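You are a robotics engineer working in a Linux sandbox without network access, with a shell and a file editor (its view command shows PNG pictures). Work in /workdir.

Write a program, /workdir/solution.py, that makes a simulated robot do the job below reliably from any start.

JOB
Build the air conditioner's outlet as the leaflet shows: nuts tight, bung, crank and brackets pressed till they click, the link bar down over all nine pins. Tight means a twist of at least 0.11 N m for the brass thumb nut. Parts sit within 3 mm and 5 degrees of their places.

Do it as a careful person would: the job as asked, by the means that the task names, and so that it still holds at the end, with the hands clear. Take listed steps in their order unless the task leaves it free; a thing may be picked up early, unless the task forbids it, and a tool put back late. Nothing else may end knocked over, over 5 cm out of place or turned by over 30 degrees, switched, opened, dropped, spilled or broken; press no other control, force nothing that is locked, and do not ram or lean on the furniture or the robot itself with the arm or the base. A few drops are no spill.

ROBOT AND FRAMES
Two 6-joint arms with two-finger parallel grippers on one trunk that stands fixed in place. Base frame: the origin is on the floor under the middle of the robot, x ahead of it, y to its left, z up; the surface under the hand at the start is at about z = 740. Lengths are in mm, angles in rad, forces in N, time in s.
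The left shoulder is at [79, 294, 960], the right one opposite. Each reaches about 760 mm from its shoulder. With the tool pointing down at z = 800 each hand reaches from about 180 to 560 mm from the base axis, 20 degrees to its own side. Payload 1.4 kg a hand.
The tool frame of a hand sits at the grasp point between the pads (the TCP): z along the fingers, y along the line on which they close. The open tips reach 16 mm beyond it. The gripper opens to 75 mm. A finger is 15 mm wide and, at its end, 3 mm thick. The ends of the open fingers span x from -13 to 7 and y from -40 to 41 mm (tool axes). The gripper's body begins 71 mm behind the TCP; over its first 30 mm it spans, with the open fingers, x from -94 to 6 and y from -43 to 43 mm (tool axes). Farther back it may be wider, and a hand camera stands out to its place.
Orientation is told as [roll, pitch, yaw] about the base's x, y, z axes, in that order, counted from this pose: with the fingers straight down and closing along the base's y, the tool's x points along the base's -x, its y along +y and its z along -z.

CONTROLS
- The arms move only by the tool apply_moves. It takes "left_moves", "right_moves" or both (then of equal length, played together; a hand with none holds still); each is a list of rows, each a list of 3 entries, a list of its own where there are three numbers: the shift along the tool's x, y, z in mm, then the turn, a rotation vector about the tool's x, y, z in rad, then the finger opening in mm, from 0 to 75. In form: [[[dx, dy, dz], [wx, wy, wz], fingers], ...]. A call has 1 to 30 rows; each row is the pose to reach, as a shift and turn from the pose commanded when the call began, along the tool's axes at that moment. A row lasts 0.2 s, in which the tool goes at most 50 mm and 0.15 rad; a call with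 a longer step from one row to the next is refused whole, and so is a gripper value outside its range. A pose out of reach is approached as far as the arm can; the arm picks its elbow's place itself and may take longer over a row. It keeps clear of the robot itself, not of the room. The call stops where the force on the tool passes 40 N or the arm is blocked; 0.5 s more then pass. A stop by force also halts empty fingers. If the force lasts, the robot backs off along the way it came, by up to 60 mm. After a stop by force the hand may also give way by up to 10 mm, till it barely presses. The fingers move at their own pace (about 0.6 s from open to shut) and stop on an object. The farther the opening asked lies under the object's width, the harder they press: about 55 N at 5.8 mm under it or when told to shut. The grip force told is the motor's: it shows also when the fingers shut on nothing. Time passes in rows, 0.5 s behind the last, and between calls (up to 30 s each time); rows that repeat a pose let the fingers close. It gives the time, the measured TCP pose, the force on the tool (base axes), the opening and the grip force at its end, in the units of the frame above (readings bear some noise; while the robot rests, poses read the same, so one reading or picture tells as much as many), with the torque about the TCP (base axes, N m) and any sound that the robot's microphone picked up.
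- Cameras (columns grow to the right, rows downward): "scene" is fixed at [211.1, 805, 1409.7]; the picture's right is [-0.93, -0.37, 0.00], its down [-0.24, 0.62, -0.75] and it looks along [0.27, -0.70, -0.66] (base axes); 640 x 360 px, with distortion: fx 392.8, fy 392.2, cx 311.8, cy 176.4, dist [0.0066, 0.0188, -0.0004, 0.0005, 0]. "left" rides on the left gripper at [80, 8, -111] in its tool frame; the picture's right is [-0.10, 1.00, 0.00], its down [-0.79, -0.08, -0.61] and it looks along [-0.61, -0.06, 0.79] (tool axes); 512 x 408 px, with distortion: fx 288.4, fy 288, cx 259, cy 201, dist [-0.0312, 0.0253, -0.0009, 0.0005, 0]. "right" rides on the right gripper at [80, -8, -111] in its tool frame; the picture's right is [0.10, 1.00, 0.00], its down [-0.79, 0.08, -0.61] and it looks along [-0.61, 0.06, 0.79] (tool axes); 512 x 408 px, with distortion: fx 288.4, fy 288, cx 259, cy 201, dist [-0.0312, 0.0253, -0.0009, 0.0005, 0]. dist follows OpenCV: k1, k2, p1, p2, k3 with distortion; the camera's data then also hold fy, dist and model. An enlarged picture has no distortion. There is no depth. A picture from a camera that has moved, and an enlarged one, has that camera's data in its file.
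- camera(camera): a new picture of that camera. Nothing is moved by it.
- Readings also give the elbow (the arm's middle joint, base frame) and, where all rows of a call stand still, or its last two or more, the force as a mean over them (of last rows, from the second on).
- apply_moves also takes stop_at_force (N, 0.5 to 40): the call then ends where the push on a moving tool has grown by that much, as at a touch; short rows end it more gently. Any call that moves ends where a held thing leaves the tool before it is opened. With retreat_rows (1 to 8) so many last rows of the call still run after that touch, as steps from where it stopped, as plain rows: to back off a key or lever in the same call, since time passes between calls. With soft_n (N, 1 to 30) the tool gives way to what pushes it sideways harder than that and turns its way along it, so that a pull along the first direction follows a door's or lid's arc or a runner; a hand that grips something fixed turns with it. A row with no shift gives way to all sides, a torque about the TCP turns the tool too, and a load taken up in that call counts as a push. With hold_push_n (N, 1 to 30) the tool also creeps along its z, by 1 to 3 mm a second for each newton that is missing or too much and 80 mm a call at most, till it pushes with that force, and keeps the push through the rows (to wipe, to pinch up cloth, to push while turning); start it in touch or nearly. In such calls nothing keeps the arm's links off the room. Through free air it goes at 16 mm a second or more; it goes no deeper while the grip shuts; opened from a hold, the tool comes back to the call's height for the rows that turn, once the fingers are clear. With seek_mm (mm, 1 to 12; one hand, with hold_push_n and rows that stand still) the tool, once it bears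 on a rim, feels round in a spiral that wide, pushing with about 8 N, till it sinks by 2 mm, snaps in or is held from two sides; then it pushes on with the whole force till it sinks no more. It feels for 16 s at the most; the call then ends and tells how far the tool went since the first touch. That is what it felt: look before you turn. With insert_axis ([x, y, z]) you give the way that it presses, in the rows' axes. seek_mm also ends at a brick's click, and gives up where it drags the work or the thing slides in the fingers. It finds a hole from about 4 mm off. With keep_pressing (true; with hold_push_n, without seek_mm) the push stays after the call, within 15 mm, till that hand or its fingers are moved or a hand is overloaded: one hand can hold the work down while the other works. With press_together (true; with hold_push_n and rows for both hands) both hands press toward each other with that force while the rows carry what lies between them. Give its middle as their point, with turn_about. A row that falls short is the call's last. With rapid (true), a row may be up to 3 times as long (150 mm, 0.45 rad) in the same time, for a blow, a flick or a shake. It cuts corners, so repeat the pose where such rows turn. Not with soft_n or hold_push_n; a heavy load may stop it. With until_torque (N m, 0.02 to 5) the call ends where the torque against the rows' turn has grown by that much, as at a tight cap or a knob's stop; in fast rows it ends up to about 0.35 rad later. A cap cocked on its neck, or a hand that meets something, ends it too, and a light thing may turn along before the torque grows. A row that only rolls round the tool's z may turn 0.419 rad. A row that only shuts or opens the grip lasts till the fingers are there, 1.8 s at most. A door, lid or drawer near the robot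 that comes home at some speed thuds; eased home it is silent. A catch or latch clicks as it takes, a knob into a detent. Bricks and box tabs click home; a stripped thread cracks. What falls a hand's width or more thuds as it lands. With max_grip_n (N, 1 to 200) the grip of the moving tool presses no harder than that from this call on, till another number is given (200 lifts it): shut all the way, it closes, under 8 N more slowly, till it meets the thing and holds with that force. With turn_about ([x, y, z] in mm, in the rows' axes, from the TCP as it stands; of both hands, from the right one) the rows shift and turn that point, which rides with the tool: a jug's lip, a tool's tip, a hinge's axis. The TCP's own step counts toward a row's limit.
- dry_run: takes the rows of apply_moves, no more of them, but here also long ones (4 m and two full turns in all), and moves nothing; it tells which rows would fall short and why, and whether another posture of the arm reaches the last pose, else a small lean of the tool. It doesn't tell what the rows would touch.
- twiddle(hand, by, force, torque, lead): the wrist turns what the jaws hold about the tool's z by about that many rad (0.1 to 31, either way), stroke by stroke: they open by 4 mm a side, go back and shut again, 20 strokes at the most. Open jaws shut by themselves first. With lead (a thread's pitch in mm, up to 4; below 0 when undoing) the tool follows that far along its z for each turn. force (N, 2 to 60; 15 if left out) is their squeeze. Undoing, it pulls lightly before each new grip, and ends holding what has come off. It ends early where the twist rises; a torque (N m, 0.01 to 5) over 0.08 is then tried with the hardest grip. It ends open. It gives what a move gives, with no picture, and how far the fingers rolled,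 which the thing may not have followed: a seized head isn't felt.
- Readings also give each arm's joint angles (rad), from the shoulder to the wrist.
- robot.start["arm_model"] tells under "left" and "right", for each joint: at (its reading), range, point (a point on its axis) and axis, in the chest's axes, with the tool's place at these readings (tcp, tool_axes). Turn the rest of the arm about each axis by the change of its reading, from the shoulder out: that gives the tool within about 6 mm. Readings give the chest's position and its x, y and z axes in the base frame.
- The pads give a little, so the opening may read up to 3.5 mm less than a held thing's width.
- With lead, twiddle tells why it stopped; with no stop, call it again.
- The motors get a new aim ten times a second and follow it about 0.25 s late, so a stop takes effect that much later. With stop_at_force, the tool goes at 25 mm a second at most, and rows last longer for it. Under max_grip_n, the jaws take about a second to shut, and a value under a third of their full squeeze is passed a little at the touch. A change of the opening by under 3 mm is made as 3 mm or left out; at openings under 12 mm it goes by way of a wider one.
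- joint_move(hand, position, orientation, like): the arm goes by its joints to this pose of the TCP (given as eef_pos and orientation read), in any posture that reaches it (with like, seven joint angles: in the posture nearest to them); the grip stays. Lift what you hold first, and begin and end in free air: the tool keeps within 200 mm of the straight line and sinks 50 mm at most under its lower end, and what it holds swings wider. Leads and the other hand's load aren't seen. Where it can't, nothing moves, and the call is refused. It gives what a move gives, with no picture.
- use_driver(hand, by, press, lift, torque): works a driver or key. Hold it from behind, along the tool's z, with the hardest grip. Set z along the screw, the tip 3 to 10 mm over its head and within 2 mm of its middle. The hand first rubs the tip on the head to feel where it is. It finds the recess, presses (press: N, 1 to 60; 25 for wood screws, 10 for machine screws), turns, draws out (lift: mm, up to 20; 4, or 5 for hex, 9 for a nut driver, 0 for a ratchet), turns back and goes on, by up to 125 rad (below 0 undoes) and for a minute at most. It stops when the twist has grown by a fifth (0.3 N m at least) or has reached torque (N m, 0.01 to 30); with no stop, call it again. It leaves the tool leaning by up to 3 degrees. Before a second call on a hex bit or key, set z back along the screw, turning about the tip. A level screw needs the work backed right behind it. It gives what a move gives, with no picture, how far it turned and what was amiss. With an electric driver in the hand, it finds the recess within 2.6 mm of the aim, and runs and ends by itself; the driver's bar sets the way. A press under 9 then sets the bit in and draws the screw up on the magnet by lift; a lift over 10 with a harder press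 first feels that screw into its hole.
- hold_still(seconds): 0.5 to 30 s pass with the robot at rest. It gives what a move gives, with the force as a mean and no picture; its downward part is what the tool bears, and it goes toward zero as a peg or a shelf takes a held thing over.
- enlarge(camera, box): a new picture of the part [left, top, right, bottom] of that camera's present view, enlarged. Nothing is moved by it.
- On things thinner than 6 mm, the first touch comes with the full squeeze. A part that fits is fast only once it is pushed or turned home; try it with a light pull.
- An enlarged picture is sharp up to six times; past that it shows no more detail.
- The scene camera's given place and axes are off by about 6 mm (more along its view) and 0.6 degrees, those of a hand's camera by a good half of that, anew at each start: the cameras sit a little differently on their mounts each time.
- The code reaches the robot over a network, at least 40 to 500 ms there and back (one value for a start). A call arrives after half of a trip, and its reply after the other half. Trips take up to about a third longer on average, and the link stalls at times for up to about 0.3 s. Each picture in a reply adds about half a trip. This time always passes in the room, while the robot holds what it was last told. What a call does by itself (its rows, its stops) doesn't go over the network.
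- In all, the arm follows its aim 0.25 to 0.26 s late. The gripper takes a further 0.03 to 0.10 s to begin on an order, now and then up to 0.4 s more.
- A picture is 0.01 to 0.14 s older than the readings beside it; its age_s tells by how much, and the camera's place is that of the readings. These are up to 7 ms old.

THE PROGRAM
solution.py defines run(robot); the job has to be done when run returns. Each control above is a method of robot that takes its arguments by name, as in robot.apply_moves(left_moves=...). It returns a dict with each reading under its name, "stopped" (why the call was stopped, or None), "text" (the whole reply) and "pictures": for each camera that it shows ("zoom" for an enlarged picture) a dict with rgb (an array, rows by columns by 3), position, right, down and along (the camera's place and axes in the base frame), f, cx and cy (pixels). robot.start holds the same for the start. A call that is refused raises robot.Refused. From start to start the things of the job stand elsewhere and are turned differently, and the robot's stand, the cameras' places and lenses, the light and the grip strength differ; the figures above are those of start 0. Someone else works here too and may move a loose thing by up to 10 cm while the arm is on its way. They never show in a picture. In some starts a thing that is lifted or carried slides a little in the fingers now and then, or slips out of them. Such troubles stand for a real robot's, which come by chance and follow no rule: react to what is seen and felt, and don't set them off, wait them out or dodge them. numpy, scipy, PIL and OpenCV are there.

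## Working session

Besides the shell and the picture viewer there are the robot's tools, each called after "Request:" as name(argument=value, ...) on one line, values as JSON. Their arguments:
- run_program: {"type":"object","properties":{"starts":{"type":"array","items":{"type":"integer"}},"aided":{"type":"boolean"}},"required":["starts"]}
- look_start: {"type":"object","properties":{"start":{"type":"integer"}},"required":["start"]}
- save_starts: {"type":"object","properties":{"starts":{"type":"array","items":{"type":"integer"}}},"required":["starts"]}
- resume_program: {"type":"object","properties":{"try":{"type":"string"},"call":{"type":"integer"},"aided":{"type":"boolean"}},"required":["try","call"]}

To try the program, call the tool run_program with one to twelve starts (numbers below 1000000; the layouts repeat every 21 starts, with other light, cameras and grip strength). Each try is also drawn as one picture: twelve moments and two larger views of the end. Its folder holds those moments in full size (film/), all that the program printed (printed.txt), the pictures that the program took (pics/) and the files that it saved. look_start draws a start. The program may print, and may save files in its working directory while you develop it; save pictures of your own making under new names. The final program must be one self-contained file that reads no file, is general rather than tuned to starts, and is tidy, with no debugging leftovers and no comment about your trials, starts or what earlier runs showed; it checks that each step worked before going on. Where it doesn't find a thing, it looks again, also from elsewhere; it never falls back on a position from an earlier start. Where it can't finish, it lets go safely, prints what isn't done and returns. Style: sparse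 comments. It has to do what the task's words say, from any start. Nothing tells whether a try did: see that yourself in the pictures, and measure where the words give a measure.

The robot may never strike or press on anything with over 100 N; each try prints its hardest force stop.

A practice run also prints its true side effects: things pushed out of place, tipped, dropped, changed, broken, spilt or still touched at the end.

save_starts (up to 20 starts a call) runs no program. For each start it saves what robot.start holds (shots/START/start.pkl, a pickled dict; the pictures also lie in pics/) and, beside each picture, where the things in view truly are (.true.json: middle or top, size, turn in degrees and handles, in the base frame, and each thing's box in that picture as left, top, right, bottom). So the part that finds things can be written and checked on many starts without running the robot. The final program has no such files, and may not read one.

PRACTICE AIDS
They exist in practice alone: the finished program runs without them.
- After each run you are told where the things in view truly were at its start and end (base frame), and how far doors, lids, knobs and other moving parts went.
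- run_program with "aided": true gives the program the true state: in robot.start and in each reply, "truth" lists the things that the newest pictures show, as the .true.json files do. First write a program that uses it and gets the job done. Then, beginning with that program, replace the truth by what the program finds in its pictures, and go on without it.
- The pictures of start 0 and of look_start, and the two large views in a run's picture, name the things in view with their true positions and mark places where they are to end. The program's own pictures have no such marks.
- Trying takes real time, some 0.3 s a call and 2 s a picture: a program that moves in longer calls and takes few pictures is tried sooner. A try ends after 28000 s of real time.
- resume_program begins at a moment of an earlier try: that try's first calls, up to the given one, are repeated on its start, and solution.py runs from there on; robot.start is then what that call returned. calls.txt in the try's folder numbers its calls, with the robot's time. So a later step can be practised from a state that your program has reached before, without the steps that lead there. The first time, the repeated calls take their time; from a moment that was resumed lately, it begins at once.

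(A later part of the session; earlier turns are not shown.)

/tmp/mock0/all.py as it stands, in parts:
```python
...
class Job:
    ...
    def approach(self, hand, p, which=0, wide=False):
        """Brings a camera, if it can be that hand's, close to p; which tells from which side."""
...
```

View /workdir/v/a.jpg

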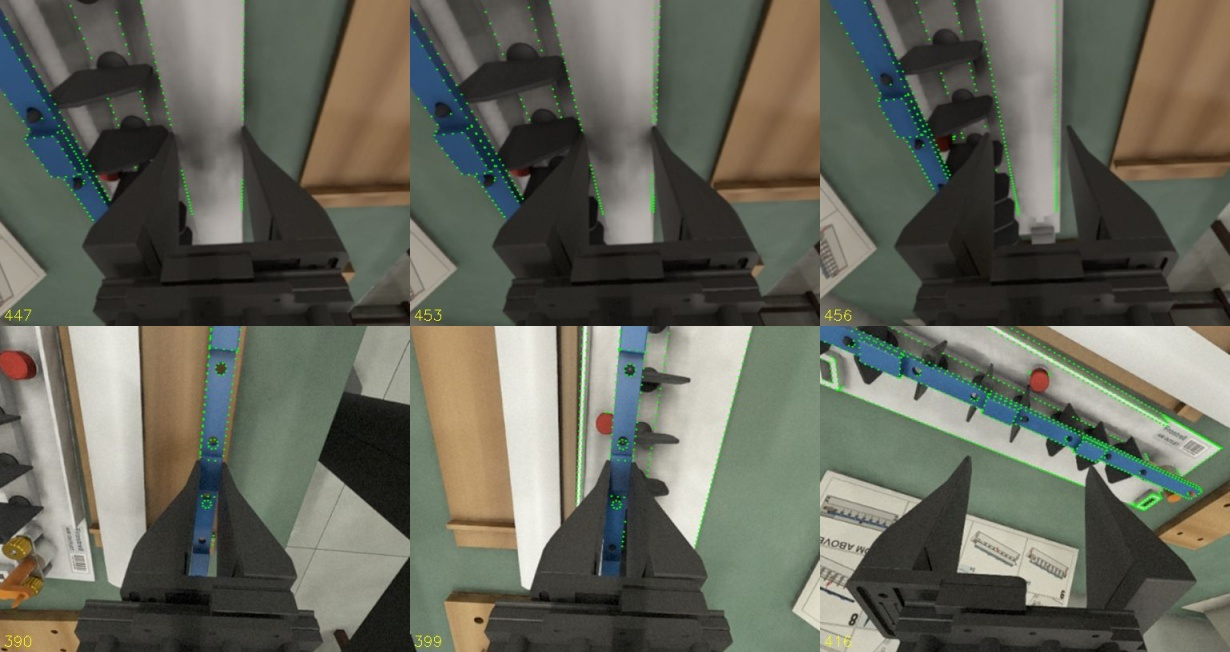

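```bash
cd /workdir
awk '/def see\(/,/def sort_out/' src/scene.py | head -75; awk '/def sort_out/,/^    def [a-z_]*\(self.*\):$/' src/scene.py | head -3; grep -n -A22 'def sort_out' src/scene.py
```

```text
    def see(self, view, thing, least=0.55, slip=None):
        """Refines the thing's pose on this picture, if it shows there about as expected or has slipped that far."""
        found = self.weigh(view, thing)
        if slip and found.worth < (0.7 if thing.held else 0.85):
            origin = np.zeros(3) if thing.held else None
            with self.belief.trial():
                self.belief.loosen(thing, slip, origin)
                wider = self.weigh(view, thing)
            # The farther a held part is to have moved, the more of its edges must speak for that.
            gain = (1.12 + 0.03 * wider.surprise + 0.01 * np.linalg.norm(wider.update[2][3:]) / DEG) * thing.held
            if wider.worth > max(found.worth + 0.1, least, 0.6) and wider.worth * wider.amount > gain * found.worth * found.amount:
                self.belief.loosen(thing, slip, origin)
                found = wider
        found.good = found.worth >= least
        if found.good:
            self.belief.accept(view, found)
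        return found

    def sort_out(self, view, bar):
    def sort_out(self, view, bar):
149:    def sort_out(self, view, bar):
150-        """Holes and knobs repeat along the link bar, so only a picture of its end tells how it lies."""
151-        spread = (5, 2, 1, 0.5, 0.3, 0.5)
152-
153-        def worth(T):
154-            with self.belief.trial():
155-                self.belief.put(bar, T, spread, T)
156-                found = self.weigh(view, bar)
157-                shown, blue = (mask & ~view.blocked for mask in (silhouette(BAR.shape.solids, view, found.T), view.colours == BLUE))
158-            return found.worth + (shown & blue).sum() / max((shown | blue).sum(), 1)
159-
160-        poses = [bar.T @ shift(x) @ flip for flip in (np.eye(4), rot_z(math.pi)) for x in (0, -20, 20, -40, 40)]
161-        worths = np.array([worth(T) for T in poses])
162-        if worths.max() > max(worths[0] + 0.04, 1.0):
163-            self.belief.put(bar, poses[worths.argmax()], spread, bar.T)
164-        self.see(view, bar, 0.7)
165-
166-    def find_large(self, kind, views, least=0.4, fallen=None):
167-        """Finds such a thing where it belongs, or where it has fallen onto something of that height."""
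168-        thing = (self.all(kind) + [Thing(kind)])[0]
169-        masks = []
170-        for view in views:
171-            view.T = self.belief.camera(view)
```

```bash
cd /workdir; grep -n -A52 '^def fit' src/see.py; grep -n -A12 '^def bar_shape\|^def louvre_shape' src/parts.py | cut -c1-170
```

```text
242:def fit(shape, views, T0, sigma, pivot=None, reaches=(12, 8, 5, 3, 2), outline=False, dark=0,
243-        screens=(), start=None, away=None, floor=-1e9):
244-    """Refines T0 on the pictures' edges, or on a patch's outline; sigma is how far it may be off, in the pivot's axes."""
245-    P = np.eye(4) if pivot is None else pivot
246-    sigma = np.asarray(sigma, float)
247-    prior = np.diag(1 / (sigma * vec(1, 1, 1, DEG, DEG, DEG)) ** 2) if sigma.ndim == 1 else np.linalg.inv(sigma)
248-    T, H, score, amount = (T0 if start is None else start), prior, 0.0, 0.0
249-    pts = apply(inv(P), shape.points)
250-    for reach in reaches:
251-        found = []
252-        for view in views:
253-            k, uv, n, length, contour = edge_points(shape, view, T, outline, screens)
254-            if len(k):
255-                if away is None:
256-                    d, g = edge_search(view.img, uv, n, reach, np.where(shape.rim[k], 1 if dark <= 0 else -1, dark * contour))
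257-                else:
258-                    n, d, g = outline_search(away, silhouette(shape.solids, view, T), uv, n)
259-                    g *= apply(T, shape.points[k])[:, 2] > floor
260-                found.append((view, k, uv + d[:, None] * n, n, np.minimum(length / 6, 1), g, contour | shape.rim[k]))
261-        if not found:
262-            return Fit(T, np.linalg.inv(prior), 0.0, 0.0)
263-        for spread in (0.6 * reach, 0.4 * reach, 0.25 * reach):
264-            H, b = prior.copy(), -prior @ log(inv(T0 @ P) @ T @ P)
265-            agree = amount = 0.0
266-            for view, k, target, n, share, g, sure in found:
267-                C = inv(view.T) @ T @ P
268-                X = apply(C, pts[k])
269-                r = ((target - view.pixels(X)) * n).sum(1)
270-                a = n * view.f / X[:, 2:]
271-                a = np.column_stack([a, -(a * X[:, :2]).sum(1) / X[:, 2]]) @ C[:3, :3]
272-                J = np.column_stack([a, np.cross(pts[k], a)])
273-                w = share * g * g / (g * g + 9) / (1 + (r / spread) ** 2) ** 2 / max(spread, 0.7) ** 2
274-                H += J.T @ (J * w[:, None])
275-                b += J.T @ (w * r)
276-                agree += (share * sure * (np.abs(r) < 1.5) * (g > 1.5)).sum()
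277-                amount += (share * sure).sum()
278-            T = T @ P @ exp(np.linalg.solve(H, b)) @ inv(P)
279-            score = agree / max(amount, 1e-6)
280-    return Fit(T, np.linalg.inv(H), score, amount)
281-
282-
283-def slides(view, uv, n, weight, spread, blur):
284-    """The shifts in the picture at which these edges find most of their like."""
285-    far = int(min(3.5 * math.sqrt(np.linalg.eigvalsh(spread)[1]), 200))
286-    grain = np.pad(cv2.GaussianBlur(view.grain(), (0, 0), blur), ((far, far), (far, far), (0, 0)))
287-    corner = np.round(uv).astype(int)
288-    angle = np.column_stack([n[:, 0] ** 2 - n[:, 1] ** 2, 2 * n[:, 0] * n[:, 1]])
289-    lo = corner.min(0)
290-    stencil = np.zeros(tuple(np.ptp(corner, axis=0)[::-1] + 1) + (2,), np.float32)
291-    np.add.at(stencil, tuple((corner - lo).T[::-1]), angle * (weight / weight.sum())[:, None])
292-    window = grain[lo[1]:lo[1] + len(stencil) + 2 * far, lo[0]:lo[0] + stencil.shape[1] + 2 * far]
293-    worth = cv2.matchTemplate(np.ascontiguousarray(window, np.float32), stencil, cv2.TM_CCORR)
294-    d = np.stack(np.meshgrid(*[np.arange(-far, far + 1.0)] * 2), -1)
64:def bar_shape():
65-    blocks = [block(x - 11.7, x + 11.7, -6.9, 6.9, 4.9, 10.6) for x in (-111.5, -31.5, 48.5)]
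66-    return Shape([block(-180, 180, -7, 7, 0, 4.9, 3.5)] + blocks,
67-                 [level(circle(2.93, 16, (x, 0)), 4.9) for x in BAR_HOLES])
68-
69-
70:def louvre_shape():
71-    y = np.linspace(1, -1, 9)
72-    section = np.vstack([np.column_stack([21 * y, 1.1 + 7.5 * (1 - y * y)]), [[-21, 0], [21, 0]]])
73-    return Shape([moved(ACROSS, slab(section, -186, 186)), block(186, 203, -5, 5, 0, 6), block(-203, -186, -5, 5, 0, 6)])
74-
75-
76-def rack_shape():
77-    return Shape([block(-150, 150, -62, 62, 0, 7.5)] + [block(x - 2.5, x + 2.5, -60, 60, 7.5, 18) for x in (-120, 120)],
78-                 step=4)
79-
80-
81-def vane_block_shape():
82-    return Shape([block(-150, 150, -45, 45, 0, 15)], [level(circle(4.4, 16, p), 15) for p in VANE_NESTS], step=3)
```

```bash
cd /workdir; sed -n '/^def search_fit\|^def match\|^def slides/,$p' src/see.py | sed -n '14,60p'; grep -n -A26 'def weigh' src/scene.py; grep -n -A14 'def screens' src/scene.py; cat off.py | head -30
```

```text
    peaks = np.argwhere((worth == cv2.dilate(worth, disc(4))) & (worth >= 0.6 * worth.max()))
    return [d[p] for p in sorted(map(tuple, peaks), key=lambda p: -worth[p])[:4]]


def locate(shape, view, T, cov, pivot, tint=None, **how):
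    """Like fit, but searches as far as cov allows; tint marks the pixels of the shape's colour."""
    def edges(T):
        return edge_points(shape, view, T, how.get('outline', False), how.get('screens', ()))

    def worth(found):
        share = 1.0
        if tint is not None:
            k, uv, n, length, contour = edges(found.T)
            if contour.any():
                inner = (uv - 2.5 * n)[None, contour]
                share = 0.5 + 0.5 * np.average(sample(tint.astype(np.float32), inner)[0], weights=length[contour] + 1e-6)
        return found.score * found.amount ** 0.3 * share

    best, most = Fit(T, cov, 0.0, 0.0), 0.0
    draws = np.random.default_rng(0).standard_normal((4, 6)) @ np.linalg.cholesky(cov).T
    for draw in [np.zeros(6)] + [s * d for d in draws for s in (1, -1)]:
        guess = T @ pivot @ exp(draw) @ inv(pivot)
        k, uv, n, length, contour = edges(guess)
        if len(k) < 8:
            break
        C = inv(view.T) @ guess @ pivot
        pts = apply(inv(pivot), shape.points[k])
        A = np.stack([(view.pixels(apply(C @ exp(d), pts)) - uv) / d.sum() for d in np.diag(0.01 * MM_DEG)], 2)
        mean = A.mean(0)
        spread = mean @ cov @ mean.T + np.eye(2)
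        rest = math.sqrt(np.einsum('pik,kl,pil->p', A - mean, cov, A - mean).mean())
        reach = min(max(2.0 * rest + 2.5, 4.0), 22.0)
        reaches = [reach] + [r for r in (15, 10, 7, 4.5) if r < 0.8 * reach] + [3, 2]
        shifts = []
        if spread.trace() > 4:
            shifts = slides(view, uv, n, length * np.where(contour | shape.rim[k], 1, 0.4), spread, min(1 + 0.6 * rest, 6))
        for d in shifts + [np.zeros(2)] * all(np.hypot(*d) > 3 for d in shifts):
            start = guess @ pivot @ exp(cov @ mean.T @ np.linalg.solve(spread, d)) @ inv(pivot)
            found = fit(shape, [view], T, cov, pivot, reaches, start=start, **how)
            found.worth = worth(found)
            if found.worth > most:
                best, most = found, found.worth
        if best.score > 0.88 or rest < 3:
            break
    return best
123:    def weigh(self, view, thing):
124-        view.T = self.belief.camera(view)
125-        self.paint(view)
126-        found = self.belief.match(view, thing, () if thing.held else self.screens(view, thing, thing.T))
127-        found.shown = found.amount > 8
128-        found.worth = found.score if found.shown and found.surprise < 60 else -1.0
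129-        return found
130-
131-    def see(self, view, thing, least=0.55, slip=None):
132-        """Refines the thing's pose on this picture, if it shows there about as expected or has slipped that far."""
133-        found = self.weigh(view, thing)
134-        if slip and found.worth < (0.7 if thing.held else 0.85):
135-            origin = np.zeros(3) if thing.held else None
136-            with self.belief.trial():
137-                self.belief.loosen(thing, slip, origin)
138-                wider = self.weigh(view, thing)
139-            # The farther a held part is to have moved, the more of its edges must speak for that.
140-            gain = (1.12 + 0.03 * wider.surprise + 0.01 * np.linalg.norm(wider.update[2][3:]) / DEG) * thing.held
141-            if wider.worth > max(found.worth + 0.1, least, 0.6) and wider.worth * wider.amount > gain * found.worth * found.amount:
142-                self.belief.loosen(thing, slip, origin)
143-                found = wider
144-        found.good = found.worth >= least
145-        if found.good:
146-            self.belief.accept(view, found)
147-        return found
148-
149-    def sort_out(self, view, bar):
110:    def screens(self, view, thing, T):
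111-        """The other things that may hide some of this one."""
112-        found = [(BEAM, np.eye(4))] * bool(min(view.T[0, 3], T[0, 3]) < 200)
113-        tool = view.T @ inv(self.belief.mount(view.hand))
114-        ray = apply(T, thing.kind.middle) - view.T[:3, 3]
115-        for other in self.standing(thing) + [t for t in [view.load] if t and t.held and t is not thing]:
116-            To = tool @ other.T if other.held else other.T
117-            d = apply(To, other.kind.middle) - view.T[:3, 3]
118-            beside = np.linalg.norm(d - ray * np.clip(d @ ray / (ray @ ray), 0, 1))
119-            if beside < other.kind.radius + thing.kind.radius and other.kind is not LEAFLET:
120-                found.append((other.kind.shape, To))
121-        return found
122-
123-    def weigh(self, view, thing):
124-        view.T = self.belief.camera(view)
from dev import *
from truth import things
import time
def prep(run):
    L=load(run); told={}
    for e in L:
        h=e['hand']; v=e['view']; v.hand=h
        if h not in told: told[h]=inv(read_pose(h,e['read']))@campose(e['pic'])
        v.read=campose(e['pic'])@inv(told[h]); v.q=read_joints(h,e['read']); v.opening=e['read'][h+'_opening']
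    return L
def startof(run): return pickle.load(open('/workdir/shots/%s/start.pkl'%run.split('start')[1],'rb'))
def block_view(B,v):
    v.T=B.mount(v.hand); v.blocked=silhouette(gripper_solids(v.opening),v,np.eye(4),3)
def calibrated(run):
    L=prep(run); B=Belief(startof(run))
    for h in SIDE: B.match_fingers(h,[e['view'] for e in L if e['hand']==h and e['name'] in('g75','gz75','gz20')])
    tr=[t for t in L[0]['truth'] if t['name']=='air outlet base'][0]; base=Thing(BASE); B.put(base,pose(tr['centre'][:2]+[740])@rot_z(tr['yaw']*DEG),(1,1,.2,.05,.05,1))
    V=[e['view'] for e in L if e['name'] in('base','survey')]
    for v in V:
        block_view(B,v); B.move_to(v.hand,v.q); f=B.match(v,base)
        if f.amount>10 and f.score>.5: B.accept(v,f)
    for v in V: v.T=B.camera(v)
    return B,base,V,L
def mosaic(V,z=745,x0=150,x1=850,y0=-560,y1=640,k=1):
    ys,xs=np.meshgrid(np.arange(y1,y0,-1/k),np.arange(x1,x0,-1/k)); P=np.stack([xs,ys,0*xs+z],-1)
    best=np.zeros(xs.shape); im=np.zeros(xs.shape+(3,),np.uint8)
    for v in V:
        uv=v.project(P); r=v.T[:3,3]-P; w=(r[...,2]/np.linalg.norm(r,axis=2))*v.free(uv)*(apply(inv(v.T),P)[...,2]>30)
        m=w>best; im[m]=sample(v.raw,uv)[m]; best=np.maximum(best,w)
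    return im[:,:,::-1].copy()
```

```bash
cd /workdir; ls; wc src/*.py; cat mk.sh build.sh lg.sh; cat /tmp/ed1.py
```

```text
build.sh
cal.py
cal1.pkl
cal2.py
cal3.py
cal4.py
cover.py
dev.py
finger.pkl
lastpics.py
lg.sh
m_base.py
m_base2.py
m_finger.py
m_finger2.py
m_more.py
m_more2.py
m_more3.py
m_parts.py
mk.sh
mock.py
mont.py
obs.pkl
off.py
pics
refit.py
runs
shots
solution.py
src
src_021
src_022
src_023
src_024
src_024b
src_025
src_026
src_027
src_028
src_032
src_035
src_before_025
start0
t_a4.py
t_bar.py
t_belief.py
t_bench.py
t_col.py
t_col2.py
t_dark.py
t_e.py
t_env.py
t_far.py
t_fing.py
t_id.py
t_lie.py
t_margin.py
t_mine.py
t_plan.py
t_prior.py
t_prior2.py
t_prior3.py
t_rest.py
t_scene.py
t_show.py
t_st.py
t_st2.py
t_st3.py
t_st4.py
t_sv.py
t_v.py
t_w.py
t_why.py
t_wr.py
truth.py
v
   168    982   8268 src/arm.py
   227   1302  10319 src/belief.py
    94    374   6584 src/dbg.py
    59    188   4108 src/e1.py
    33    136   1968 src/e2.py
   703   3922  33666 src/job.py
   177    739   4950 src/kin.py
   192   1352   9617 src/parts.py
   602   4813  36286 src/plan.py
   473   3356  27044 src/scene.py
   340   2268  16695 src/see.py
    29     81   1569 src/x0.py
    24     52   1236 src/x1.py
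    18     57   1312 src/x10.py
    53    206   3469 src/x11.py
    16     66   1115 src/x12.py
    17     52    863 src/x2.py
    37     98   2465 src/x3.py
    17     43    955 src/x4.py
    24     45   1452 src/x5.py
    15     48    879 src/x6.py
    24     78   1368 src/x7.py
    22     53   1102 src/x8.py
    41     97   2478 src/x9.py
    46    174   2843 src/xl.py
    73    263   5096 src/xs.py
  3524  20845 187707 total
#!/bin/bash
# ./mk.sh "{start:[steps]}"  -> debug build
python - "$1" <<'P'
import pickle,sys
only=eval(sys.argv[1] or '{}')
tab=[(pickle.load(open(f'/workdir/shots/{s%21}/start.pkl','rb')),v) for s,v in only.items()]
tab=[(st['left_eef_pos']+st['right_eef_pos'],v) for st,v in tab]
src=''.join(open(f'/workdir/src/{f}.py').read() for f in ('kin see parts belief arm scene plan job dbg '+__import__('os').environ.get('X','')).split())
if tab: src+=f"\ndef ONLY(st):\n    d,v=min(((np.abs(np.array(p)-(list(st['left_eef_pos'])+list(st['right_eef_pos']))).max(),v) for p,v in {tab}),key=lambda x:x[0])\n    return v if d<12 else None\n"
open('/workdir/solution.py','w').write(src)
P
python -m pyflakes solution.py 2>/dev/null; python -c "import ast;ast.parse(open('/workdir/solution.py').read())"
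#!/bin/bash
cd /workdir/src; cat $(for f in "$@"; do echo $f.py; done) > ../solution.py
#!/bin/bash
# lg.sh run from_pattern nlines [exclude]
awk -v p="$2" 'f||$0~p{f=1;print}' /workdir/runs/$1/out.txt | grep -v "trim${4:+\\|$4}" | head -n $3 | sed 's/; the commanded.*//; s/(the readings.*//; s/  */ /g' | cut -c1-170
import re
def sub(f,a,b,n=1):
    p=f'/workdir/src/{f}.py'; s=open(p).read(); assert s.count(a)>=1,(f,a); assert n==0 or s.count(a)==n,(f,a,s.count(a)); open(p,'w').write(s.replace(a,b))
def cut(f,a,b,new=''):
    p=f'/workdir/src/{f}.py'; s=open(p).read(); i=s.index(a); j=s.index(b,i); open(p,'w').write(s[:i]+new+s[j:])
```

```bash
cd /workdir; head -c 29000 src/job.py
```

```text
# ---------------------------------------------------------------- the job

PARKED = ((220, 500, 990), 30)
FINGER_VIEWS = (((420, 100, 900), -10, 10), ((400, 200, 900), -30, 10), ((440, 40, 900), -20, 20))
SURVEY = (((400, 150, 980), -10, 10), ((480, 40, 1000), -50, 20, 20), ((450, 250, 1000), -60, 10, 10),
          ((400, 170, 990), -80, -10, 10), ((310, 240, 990), -40), ((215, 200, 980), -90),
          ((420, 440, 1010), -80, -20, 10), ((460, 390, 990), 110, -10, -10), ((370, 320, 980), 120, 0, -10),
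          ((215, 330, 980), 90))
SNAP_TRAVEL = {BUNG: 4.5, CRANK: 3.0, BRACKET: 3.0}
# Where a hole is sought, along and across the camera's line of sight, which the pictures tell least about.
NUDGES = ((0, 0), (0, 0), (-2.2, 0), (1.8, 0), (-4.4, 0), (0, 1.3), (0, -1.3), (3.8, 0), (-1, 0))
# Sideways shift and rise, counted from the rim, of a part that feels for its hole.
SPIRAL = ([((0.5 + i / 18) * circle(1, 6)[i % 6], 0.5 - i / 8) for i in range(24)] +
          [(np.zeros(2), z) for z in (-3, -3.7, -4.4, -5, -5.1, -5)])
# A nut is drawn up to this twist, under this push, in turns of so many degrees, once it is no higher than this over its seat.
TIGHT, LEAN, WRENCHES, SNUG_AT = 0.18, 16.0, (11, 14, 17), 1.8
AXES = np.vstack([np.eye(3), -np.eye(3)])


class Trouble(Exception):
    """Something didn't go as it was meant to."""


def mirrored(hand, p, yaw, pitch=0, roll=0):
    s = SIDE[hand]
    return aimed((p[0], p[1] * s, p[2]), yaw * s, pitch, roll * s)


def surroundings(kind, T, margin):
    box = np.stack(np.meshgrid(*zip(kind.low - margin, kind.high + margin)), -1).reshape(-1, 3)
    return apply(T, box)


def misfit(kind, T, goal):
    """How far the part's foot lies beside its goal and over it, each at worst."""
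    foot = level(oblong(kind.low[0], kind.high[0], kind.low[1], kind.high[1]) * (1 if kind in (BAR, LOUVRE) else 0.5), 0)
    d = apply(T, foot) - apply(goal, foot)
    return np.hypot(d[:, 0], d[:, 1]).max(), d[:, 2].max()


def in_place(kind, T, seat):
    d = inv(seat) @ T
    yaw = wrap(heading(d) / DEG, kind.turn) if kind.turn else 0
    beside, over = misfit(kind, d, rot_z(heading(d) - yaw * DEG))
    if kind is LOUVRE:
        # Once it is down between the brackets' prongs, it can be off only lengthwise.
        return abs(d[0, 3]) < 2.7 and beside < 8 and over < 7
    return beside < 2.7 and over < 2.5 + LEFT_AT[NUT] * (kind is NUT) and abs(yaw) < 4 and tilt(d) < 4.5 * DEG


class Job:
    def __init__(self, robot):
        self.belief = Belief(robot.start)
        self.scene = Scene(self.belief)
        self.planner, self.refused = Planner(self.scene), robot.Refused
        self.arms = {hand: Arm(robot, hand, self.belief) for hand in SIDE}
        self.lost, self.searches = collections.defaultdict(list), -1
        self.busy = sorted(SIDE, key=lambda hand: abs(self.arms[hand].read[1, 3]))

    # ------------------------------------------------------------ getting about

    def use(self, hand):
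        """That arm, with the other one out of its way."""
        for other in [h for h in self.busy if h != hand]:
            self.travel(self.arms[other], mirrored(other, *PARKED), 75)
            self.busy.remove(other)
        self.busy = [hand] * (hand is not None)
        return self.arms.get(hand)

    def travel(self, arm, T, opening=None):
        for _ in range(3):
            way = self.planner.way(arm, T, opening or 0)
            if arm.swing(way[:-1]) and arm.swing(way[-1:], 4, opening):
                return arm.trim()
            if arm.held:
                self.check_load(arm)
        raise Trouble('the arm was stopped on its way')

    def go(self, arm, T, step, stir=0, **how):
        if not arm.line(T, step, stir, **how):
            if arm.held:
                self.check_load(arm)
            raise Trouble('the arm was stopped')

    def hover(self, arm, T, step=6, **how):
        self.go(arm, T, step, 6, **how)
        if arm.force[2] < 4:
            arm.trim()

    def hit(self, arm, T):
        """Brings the tool to T, and rather a little too low than too high."""
        lower = 0.0
        for _ in range(4):
            miss = (arm.pose() - T)[:3, 3]
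            if np.hypot(*miss[:2]) < 0.9 and -1.5 < miss[2] < 0.4 + lower / 2:
                return
            lower = np.clip(lower + 0.6 * miss[2], 0, 1.5)
            self.go(arm, raised(T, -lower), 2, 5)

    # ------------------------------------------------------------ looking

    def calibrate(self, arm):
        for view in FINGER_VIEWS:
            self.travel(arm, mirrored(arm.hand, *view), 75)
            views = [arm.look()] + [arm.look(apply(arm.pose(), [(0, y, 4)]), 4) for y in (-38, 38)]
            if self.belief.match_fingers(arm.hand, views):
                return
        raise Trouble('the fingers do not show in their camera')

    def survey(self, first=False):
        views = []
        for hand in sorted(SIDE, key=lambda h: h not in self.busy):
            arm = self.use(hand)
            if first:
                self.calibrate(arm)
            for view in SURVEY:
                self.travel(arm, mirrored(hand, *view), 75)
                views.append(arm.look())
        self.scene.study(views)
        if self.scene.base is None:
            raise Trouble('the base was not found')

    def approach(self, hand, p, which=0, wide=False):
        """Brings a camera, if it can be that hand's, close to p; which tells from which side."""
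        options = []
        for hand in sorted(SIDE, key=lambda h: h != hand):
            if len(options) <= which:
                options += [(hand, T) for T in self.planner.vantages(hand, p, wide)]
        if not options:
            raise Trouble('no camera gets near enough')
        hand, T = options[which % len(options)]
        arm = self.use(hand)
        self.travel(arm, T, 75)
        return arm

    def spot(self, view, board, slip=None, but=None):
        """Whether the board shows in the picture; where the louvre hides the base, the link bar stands in for it."""
        good = False
        if board.kind is BASE and any(t.held or t.seat is not None for t in self.scene.all(LOUVRE)):
            for bar in [t for t in self.scene.all(BAR) if t.seat is not None and t is not but]:
                self.belief.put(bar, board.T @ bar.seat, (0.7, 0.5, 0.5, 1, 0.2, 0.15), board.T, board)
                good = self.scene.see(view, bar, 0.7).good
                self.belief.forget(bar)
        return self.scene.see(view, board, 0.6, None if good else slip).good or good

    def sight(self, arm, board):
        """Makes sure of where the base or a block lies; says whether it shows from here, about where it was."""
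        self.belief.loosen(board, (1.5, 1.5, 0, 0, 0, 0.5))
        if self.spot(arm.look(), board, (8, 8, 0, 0, 0, 3)):
            return True
        for view in SURVEY[:4]:
            self.travel(arm, mirrored(arm.hand, *view))
            view = arm.look()
            if self.scene.see(view, board, 0.8, (8, 8, 0, 0, 0, 3)).good:
                break
            if self.scene.find_large(board.kind, [view], 0.6) and self.scene.see(view, board, 0.65).good:
                break
        return False

    def inspect(self, thing, hand):
        """Makes sure where and how a loose part lies; what isn't plain must be borne out from another side."""
        kind, guessed = thing.kind, False
        for which in range(4 if kind in SMALL else 2):
            arm = self.approach(hand, thing.middle(), which)
            view = arm.look()
            self.scene.review(view)
            if thing not in self.scene.things:
                break
            if kind in SMALL:
                view = arm.look(thing.middle() + (kind.radius + 18) * AXES, 4)
            if thing.lodged or kind not in SMALL:
                self.belief.loosen(thing, (2, 2, 0.2, 0.3, 0.3, 4) if kind in SMALL else (4, 4, 1, 0.5, 0.3, 1))
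            if (thing.lodged or kind not in SMALL or guessed) and self.scene.see(view, thing, 0.62 if guessed else 0.7).good:
                return
            guessed = kind in SMALL and self.scene.examine(view, thing)
            if guessed and (thing.worth > 1.25 or which == 3):
                return
        self.scene.mistaken.append((kind, thing.middle()))
        self.scene.forget(thing)
        raise Trouble('the %s is not where it seemed to be' % kind.name)

    def search(self, kind):
        """Looks for a missing part, first around where one was lost."""
        for p in self.lost[kind][::-1][:2] * 2:
            if self.scene.missing(kind):
                self.searches += 1
                view = self.approach(nearest_hand(p), p, self.searches % 4, True).look()
                self.scene.review(view)
                if kind in SMALL:
                    self.scene.find_small([view], True)
                else:
                    any(self.scene.find_large(kind, [view], 0.7, fallen) for fallen in (None, 6, 28, 62))
        if not self.scene.loose(kind):
            self.survey()

    def check_load(self, arm, view=None, touched=True):
        """Sees how the part sits in the fingers now; it turns far only where it has touched something."""
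        thing = arm.held
        if arm.dropped or arm.width < arm.grip_width / 2:
            self.belief.reframe(thing, arm.hand, arm.q, arm.pose(), False)
            self.scene.forget(thing)
            arm.held = None
            arm.line(raised(arm.pose(), 30), 8, 2)
            raise Trouble('the %s has slipped out of the fingers' % thing.kind.name)
        view = view or arm.look(surroundings(thing.kind, arm.pose() @ thing.T, 8))
        self.belief.loosen(thing, (0.15, 0.05, 0.15, 0.1, 0.4, 0.1), np.zeros(3))
        return self.scene.see(view, thing, 0.5, (3, 0.3, 3, 1, 8 if touched else 3, 1))

    def read_seat(self, arm, thing, guess):
        """Where the part sits on the base as this camera sees it, or None if it doesn't show there."""
        base, kind = self.scene.base, thing.kind
        view = arm.look(surroundings(kind, base.T @ guess, 16), 4)
        self.spot(view, base, but=thing)
        spread = (1.5, 1.5, 3, 1.5, 1.5, 4 if kind.turn else 0.1) if kind in SMALL else (1.5, 1.5, 3, 2, 0.8, 0.4)
        self.belief.put(thing, base.T @ guess, spread, base.T, base)
        found = self.scene.see(view, thing, 0.6, (0, 0, 0, 0, 0, 20) if kind in (VANE, CRANK) else None)
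        return inv(base.T) @ thing.T if found.good else None

    def measure(self, hand, thing, guess, seat):
        """The part's pose on the base; a doubtful one is looked at again from elsewhere."""
        sits = None
        for which in range(-1, 3):
            p = apply(self.scene.base.T @ guess, thing.kind.middle)
            if which >= 0 or hand in self.busy and self.arms[hand].sees(p):
                arm = self.arms[hand] if which < 0 else self.approach(hand, p, which)
                seen = self.read_seat(arm, thing, guess) if self.sight(arm, self.scene.base) else None
                if seen is not None and (sits is not None or in_place(thing.kind, seen, seat)):
                    return seen
                sits = sits if seen is None else seen
        return sits

    # ------------------------------------------------------------ picking and placing

    def grasp(self, arm, thing, leg):
        kind, grip = thing.kind, thing.T @ leg.G
        opening = self.planner.opening(thing, grip, leg.first_clear)
        clear = apply(thing.T, kind.shape.corners)[:, 2].max() - apply(grip, CLOUD)[:, 2].min() + 5
        self.travel(arm, raised(grip, clear + 25), min(leg.width + 40, 75))
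        for rise in (clear, 0):
            found = self.scene.see(arm.look(surroundings(kind, thing.T, 15), 4), thing, 0.45)
            if found.shown and not found.good:
                raise Trouble('the %s does not lie as it did' % kind.name)
            if rise:
                self.hover(arm, raised(thing.T @ leg.G, rise), 12, opening=opening)
        self.go(arm, thing.T @ leg.G, 5, 6)
        self.scene.see(arm.look(surroundings(kind, thing.T, 8)), thing)
        self.hit(arm, thing.T @ leg.G)
        self.belief.reframe(thing, arm.hand, arm.q, arm.pose(), True)
        arm.held, arm.dropped, arm.clicked, thing.lodged = thing, False, False, False
        arm.fingers(0, max_grip_n=200)
        arm.grip_width = arm.width
        centre = apply(thing.T, leg.centre)
        thing.T = shift(y=-centre[1]) @ thing.T
        self.belief.loosen(thing, (0.4, 0.2, 0.4, 1, 2, 1.5), centre)
        if not -3.6 < arm.width - leg.width < 1.5 or arm.width < 0.7:
            self.release(arm, max(leg.first_clear, arm.width))
            raise Trouble('the fingers did not close on the %s' % kind.name)

    def lift(self, arm, leg):
        start, kind = arm.pose(), arm.held.kind
        self.go(arm, raised(start, 14), 3.5)
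        self.go(arm, raised(start, 40), 13, 2)
        found = self.check_load(arm)
        if found.amount > 25 and found.score < 0.25:
            self.go(arm, raised(start, 14), 13)
            arm.line(start, 3.5, 2)
            self.release(arm, leg.first_clear)
            raise Trouble('the %s has turned in the fingers' % kind.name)

    def release(self, arm, clear):
        thing, T = arm.held, arm.pose()
        self.belief.reframe(thing, arm.hand, arm.q, T, False)
        self.belief.loosen(thing, (1, 1, 2, 2, 2, 2 * bool(thing.kind.turn)))
        arm.held = None
        arm.fingers(self.planner.opening(thing, T, clear), 2)
        arm.line(raised(T, 35), 7, 2)

    def watch(self, arm, anchor, goal, touched=False):
        """One picture of the held part together with where it is to go."""
        thing = arm.held
        view = arm.look(np.vstack([surroundings(thing.kind, T, 14) for T in (arm.pose() @ thing.T, goal)]), 3.5)
        if anchor:
            self.spot(view, anchor, (2, 2, 0, 0, 0, 0.5))
        self.check_load(arm, view, touched)

    def place(self, arm, site, onto):
        """Lowers the held part onto the site, or into it."""
        thing, kind, entry = arm.held, arm.held.kind, site.entry
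        seated = site.anchor is self.scene.base
        clicks = seated and kind in CLICKING
        last = SNAP_TRAVEL[kind] if clicks else LEFT_AT[kind] - 0.7 if seated else 0.3
        nudge = np.zeros(2)

        def goal(rise=0.0, aside=0.0):
            return shift(*nudge + aside) @ self.planner.world(site) @ shift(z=rise) @ onto

        def aim(*how):
            return goal(*how) @ inv(thing.T)

        def possible():
            return self.planner.possible(arm, aim(0 if clicks else last, -nudge), 1.3 if clicks else 3.5)

        def depth():
            """How far the part has gone in, and how it lies beside the hole."""
            with self.belief.trial():
                self.belief.loosen(site.anchor, (2, 2, 3, 1, 1, 1), goal()[:3, 3])
                self.watch(arm, site.anchor, goal(), True)
                T = arm.pose() @ thing.T
                return entry - misfit(kind, T, goal())[1], (T - goal())[:2, 3] + nudge

        def arrive():
            for _ in range(2):
                if not possible():
                    raise Trouble('the %s does not get to its place as it is held' % kind.name)
                self.travel(arm, raised(aim(), entry + 25))
                if not site.anchor or self.sight(arm, site.anchor):
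                    return
            raise Trouble('the %s does not lie as it did' % site.anchor.kind.name)

        arrive()
        self.watch(arm, site.anchor, goal())
        if not entry:
            self.hover(arm, raised(aim(), 8), 8)
            self.watch(arm, site.anchor, goal())
            return arm.line(raised(aim(), -0.7), 1.5, 3)
        presses = 0
        for tries, (along, aside) in enumerate(NUDGES):
            if presses == 3 or not possible():
                break
            ray = unit((goal() - aim() @ self.belief.mount(arm.hand))[:2, 3])
            across = vec(-ray[1], ray[0])
            nudge = (0.5 - along if kind is BUNG else along) * ray + aside * across
            for _ in range(3):
                command = arm.aim(aim(entry + 3))
                self.hover(arm, aim(entry + 3))
                self.watch(arm, site.anchor, goal(), tries > 0)
                if gap(command, arm.aim(aim(entry + 3)))[0] < 1.5 and misfit(kind, arm.pose() @ thing.T, goal())[0] < 2:
                    break
            if tries:
                arm.play([arm.aim(aim(entry + rise, aside)) for aside, rise in SPIRAL])
            dip = 5 if kind in SMALL else 8
            arm.line(aim(entry - dip), 1.5, 3)
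            sunk, beside = depth()
            # The bung only enters its hole under a push, so it must be seen to stand right over it.
            centred = np.linalg.norm(beside - nudge) < 2.5 and abs(beside @ across) < 0.5 + 0.15 * tries
            inside = sunk > 3 or clicks and kind is BUNG and sunk > 0.3 and centred
            if not inside and sunk > 1.2:
                arm.line(aim(entry - dip - 2.5), 1.5, 3)
                inside = depth()[0] > max(3.5, sunk + 1.2)
            if inside:
                arm.line(aim(last), 2, 3)
                # The link bar swings the vanes with it, so it is brought to the middle.
                for _ in range(3 * (kind is BAR)):
                    lengthwise = goal()[:2, 0]
                    off = depth()[1] @ lengthwise
                    if not 0.4 < abs(off) < 3:
                        break
                    nudge = nudge - off * lengthwise
                    arm.line(aim(last), 2, 5)
                if not clicks or self.press(arm) or depth()[0] > 3.2:
                    return
                presses += 1
            self.go(arm, aim(entry + 6), 3)
            self.hover(arm, arm.spun(aim(entry + 12), 0.006), 3)
            if not self.sight(arm, site.anchor):
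                arrive()
        raise Trouble('the %s does not go in' % kind.name)

    @staticmethod
    def press(arm):
        thing = arm.held
        thing.fast = arm.press((arm.pose() @ thing.T)[:3, 3], 35, SNAP_TRAVEL[thing.kind] + 1)
        return thing.fast

    def leave(self, arm, leg):
        thing, site = arm.held, leg.site
        self.place(arm, site, leg.onto)
        self.release(arm, leg.last_clear)
        thing.lodged = site.entry > 0
        if thing.lodged:
            T = self.planner.world(site)
            self.belief.put(thing, T @ leg.onto, (0.5, 0.5, 0.4, 0.4, 0.4, 2), T, site.anchor)

    def put_down(self, arm, leg, home, spare_seats):
        """Leaves the held part in a safe place, or else on what lies under it."""
        for refuge in self.planner.refuges(arm, leg, home, spare_seats):
            with contextlib.suppress(Trouble):
                return self.leave(arm, refuge)
            if not arm.held:
                return
        relief, T = self.planner.relief(), arm.pose()
        height = min(relief.over(apply(T @ arm.held.T, arm.held.kind.shape.points), 0), relief.room(T[None], arm.width)[0])
        arm.line(raised(T, -max(height, 0)), 4, 3)
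        self.release(arm, leg.first_clear)

    def carry(self, thing, leg, spare_seats):
        """One pick and place; a part that sticks half way in is not lifted but pressed again."""
        arm, home = self.use(leg.hand), self.planner.home(thing)
        x, y, z = (thing.T - self.planner.world(leg.site))[:3, 3]
        sticks = thing.kind in CLICKING and leg.site.anchor is self.scene.base and math.hypot(x, y) < 3 and z < leg.site.entry - 2.5
        try:
            self.grasp(arm, thing, leg)
            if sticks:
                self.press(arm)
                self.release(arm, leg.first_clear)
            else:
                self.lift(arm, leg)
                self.leave(arm, leg)
        except Trouble:
            self.planner.shun(leg)
            if arm.held:
                self.put_down(arm, leg, home, spare_seats)
            raise

    def drag(self, thing):
        """Sets a fingertip on the thing and draws it over the table, if there is a way to."""
        plan = self.planner.pull(thing, self.planner.shifts(thing))
        if plan is None:
            return False
        hand, opening, T, stroke = plan
        arm, touch = self.use(hand), inv(thing.T) @ T
        arm.fingers(opening)
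        self.travel(arm, raised(T, 25))
        for rise in (10, 3):
            self.scene.see(arm.look(surroundings(thing.kind, thing.T, 15), 4), thing)
            self.hover(arm, raised(thing.T @ touch, rise))
        T = raised(thing.T @ touch, -6)
        if arm.line(T, 2, 4):
            arm.line(pose(stroke) @ T, 3, 4)
        arm.line(raised(arm.pose(), 30), 5, 2)
        self.lost[thing.kind].append(thing.middle() + stroke / 2)
        self.scene.forget(thing)
        return True

    def slide(self, far):
        """Takes hold of the base and slides it that much nearer, if there is a way to."""
        base, plan = self.scene.base, self.planner.haul(far)
        if plan is None:
            return False
        hand, G, width = plan
        arm, opening = self.use(hand), self.planner.opening(base, base.T @ G, width)
        arm.fingers(opening)
        self.travel(arm, raised(base.T @ G, 45))
        for rise in (18, 0):
            if not self.sight(arm, base):
                raise Trouble('the base does not lie as it did')
            self.hover(arm, raised(base.T @ G, rise))
        self.hit(arm, base.T @ G)
        arm.fingers(0, max_grip_n=200)
        goal = T = shift(-far) @ base.T @ G
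        for _ in range(3 * (abs(arm.width - width) < 4)):
            if not arm.line(T, 3, 4) or gap(goal, arm.pose())[0] < 2.5:
                break
            T = shift(*np.clip(goal - arm.pose(), -8, 8)[:2, 3]) @ T
        if abs(arm.width - width) < 4:
            self.belief.put(base, shift(*(arm.pose() - base.T @ G)[:2, 3]) @ base.T, (5, 5, 0.2, 0.05, 0.05, 3))
        arm.line(arm.pose(), 3, 3)
        arm.fingers(opening, 2)
        arm.line(raised(arm.pose(), 45), 6, 2)
        self.sight(arm, base)
        for other in self.scene.all(RACK) + self.scene.loose(BAR) + self.scene.loose(LOUVRE):
            self.scene.forget(other)
        self.survey()
        return True

    def make_room(self):
        """The base is best moved while it is still bare; the rack that it pushes along must stay near its place."""
        nearest = max((rack.T[0, 3] + RACK.high[1] + BASE.high[1] - 40 for rack in self.scene.all(RACK)), default=0)
        for spare in (32, 0, 0, 0):
            try:
                far = min(self.planner.late_shortfall(spare) + 8, self.scene.base.T[0, 3] - nearest)
                if far <= 8 or not self.slide(far):
                    return
            except Trouble as trouble:
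                print('again:', trouble)

    def way_out(self, thing, goal, spare_seats):
        """Where no usual grip serves: the leg of a rougher one, or None once the base or the part has been drawn nearer."""
        far = self.planner.shortfall(thing, goal)
        if far and self.slide(far + 8):
            return None
        leg = thing.kind in SMALL and self.planner.rough_leg(thing)
        if not leg and self.drag(thing):
            return None
        leg = leg or self.planner.leg(thing, goal, spare_seats, give=6.0)
        if leg is None:
            raise Trouble('no grip reaches the %s and its place' % thing.kind.name)
        return leg

    # ------------------------------------------------------------ nuts

    def tighten(self, nut, seat):
        """Runs the nut down in light strokes, then draws it tight."""
        base = self.scene.base
        plan = self.planner.stroke(nut, apply(base.T @ seat, (0, 0, NUT_GRIP)))
        if plan is None:
            raise Trouble('there is no room to turn the nut')
        hand, pitch, pad, first, last = plan
        arm, height = self.use(hand), (nut.seat - seat)[2, 3]

        def stud():
            return (base.T @ seat)[:2, 3]

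        def grip(yaw, at, lower=0.0):
            return aimed((*at, TABLE + seat[2, 3] + height + NUT_GRIP - lower), yaw, pitch) @ pose(-pad)

        def sweep(a, b, step):
            return np.linspace(a, b, math.ceil(abs(a - b) / step) + 1)[1:]

        def sight():
            nonlocal height
            if not self.sight(arm, base):
                raise Trouble('the base does not lie as it did')
            sits = self.read_seat(arm, nut, raised(seat, height))
            self.belief.forget(nut)
            if sits is not None:
                height = (sits - seat)[2, 3]
            nut.seat = raised(seat, height)

        def let_go():
            arm.fingers(NUT_OPENING, 2)
            arm.line(raised(arm.pose(), 30), 8, 2)

        def seize(around):
            """Shuts the fingers lightly on the nut; they come down anew unless they are around it already."""
            for _ in range(3):
                if not around:
                    self.travel(arm, raised(grip(first, stud()), 25), NUT_OPENING)
                    sight()
                self.hover(arm, grip(first, stud()), 5)
                sight()
                if gap(arm.pose(), grip(first, stud()))[0] < 5:
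                    self.hit(arm, grip(first, stud()))
                    if arm.fingers(0, max_grip_n=20) and 16.3 < arm.width < 20.5:
                        return
                let_go()
                around = False
            raise Trouble('the fingers did not close on the nut')

        def swung(since):
            return abs(wrap(heading(base.T) - since)) > 2.5 * DEG

        def wrench(yaws, at):
            """Turns on with the hardest grip, leaning on the nut to hold the base; says whether the twist has risen enough."""
            def leaning(yaw, push):
                q = joints(hand, arm.aim(grip(yaw, at)))
                torque = push * arm.leverage(q, vec(*at, TABLE + seat[2, 3]))
                return forward(hand, q + torque * (1 / STIFFNESS + self.belief.flex(hand)))

            before = heading(base.T)
            arm.fingers(0, max_grip_n=200)
            arm.play([leaning(yaws[0], push) for push in np.linspace(2, LEAN, 8)])
            arm.play([leaning(yaw, LEAN) for yaw in yaws], until_torque=TIGHT)
            tight = 'torque grew' in arm.reply['text'] or arm.reply[hand + '_ft_torque'][2] > 1.7 * TIGHT
            arm.line(arm.pose(), 3, 3)
            let_go()
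            self.sight(arm, base)
            return tight or swung(before)

        at, drift, facing, spans = None, np.zeros(2), heading(base.T), []
        for _ in range(int(3600 / (first - last)) + 8):
            seize(at is not None)
            if at is not None:
                # A stroke that dragged the base is steered the other way next time; one that swung it met a snug nut.
                drift = np.clip(drift + 0.6 * (stud() - at), -3, 3)
                spans = spans or list(WRENCHES) * bool(swung(facing) and height < SNUG_AT)
            at, facing, now = stud(), heading(base.T), first
            if not spans:
                free = arm.play([arm.aim(grip(yaw, at - drift * (first - yaw) / (first - last), (first - yaw) / 360))
                                 for yaw in sweep(first, last, 7)], until_torque=TIGHT / 2)
                now = first - wrap(first - heading(arm.pose() @ DOWN) / DEG - 90, 360) - 90
                height -= (first - now) / 360
                spans = list(WRENCHES) * bool(not free and height < SNUG_AT)
            if spans and (now == first or now - spans[0] > last):
                nut.fast, at = wrench(sweep(now + 1.5, max(now - spans.pop(0), last), 1.5), at), None
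                if nut.fast:
                    return
            else:
                arm.fingers(NUT_OPENING)
                arm.play([arm.aim(grip(yaw, stud())) for yaw in sweep(now, first, 7.5)])
        raise Trouble('the nut does not come tight')

    # ------------------------------------------------------------ steps

    def occupant(self, task):
        return next((t for t in self.scene.all(task.kind) if t.seat is not None and gap(t.seat, task.seat)[0] < 12), None)

    def done(self, task):
        thing = self.occupant(task)
        return thing is not None and (thing.fast or task.kind not in CLICKING + (NUT,))

    def target(self, task):
        """The task's seat; the crank's follows the motor, which has some play on its studs."""
        motor = self.occupant(TASKS[1])
        if task.kind is CRANK and motor:
            self.settle(nearest_hand(motor.middle()), motor, motor.seat, motor.seat)
            return shift(*motor.seat[:2, 3], task.seat[2, 3])
        return task.seat

    def settle(self, hand, thing, guess, seat):
        """Measures a part on the base, and counts it as fitted or as loose."""
        thing.seat = guess
        sits = self.measure(hand, thing, guess, seat)
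        held_fast = thing.fast or thing.kind is MOTOR and any(nut.fast for nut in self.scene.all(NUT))
        if not held_fast and (sits is None or thing.kind in CLICKING or not in_place(thing.kind, sits
```

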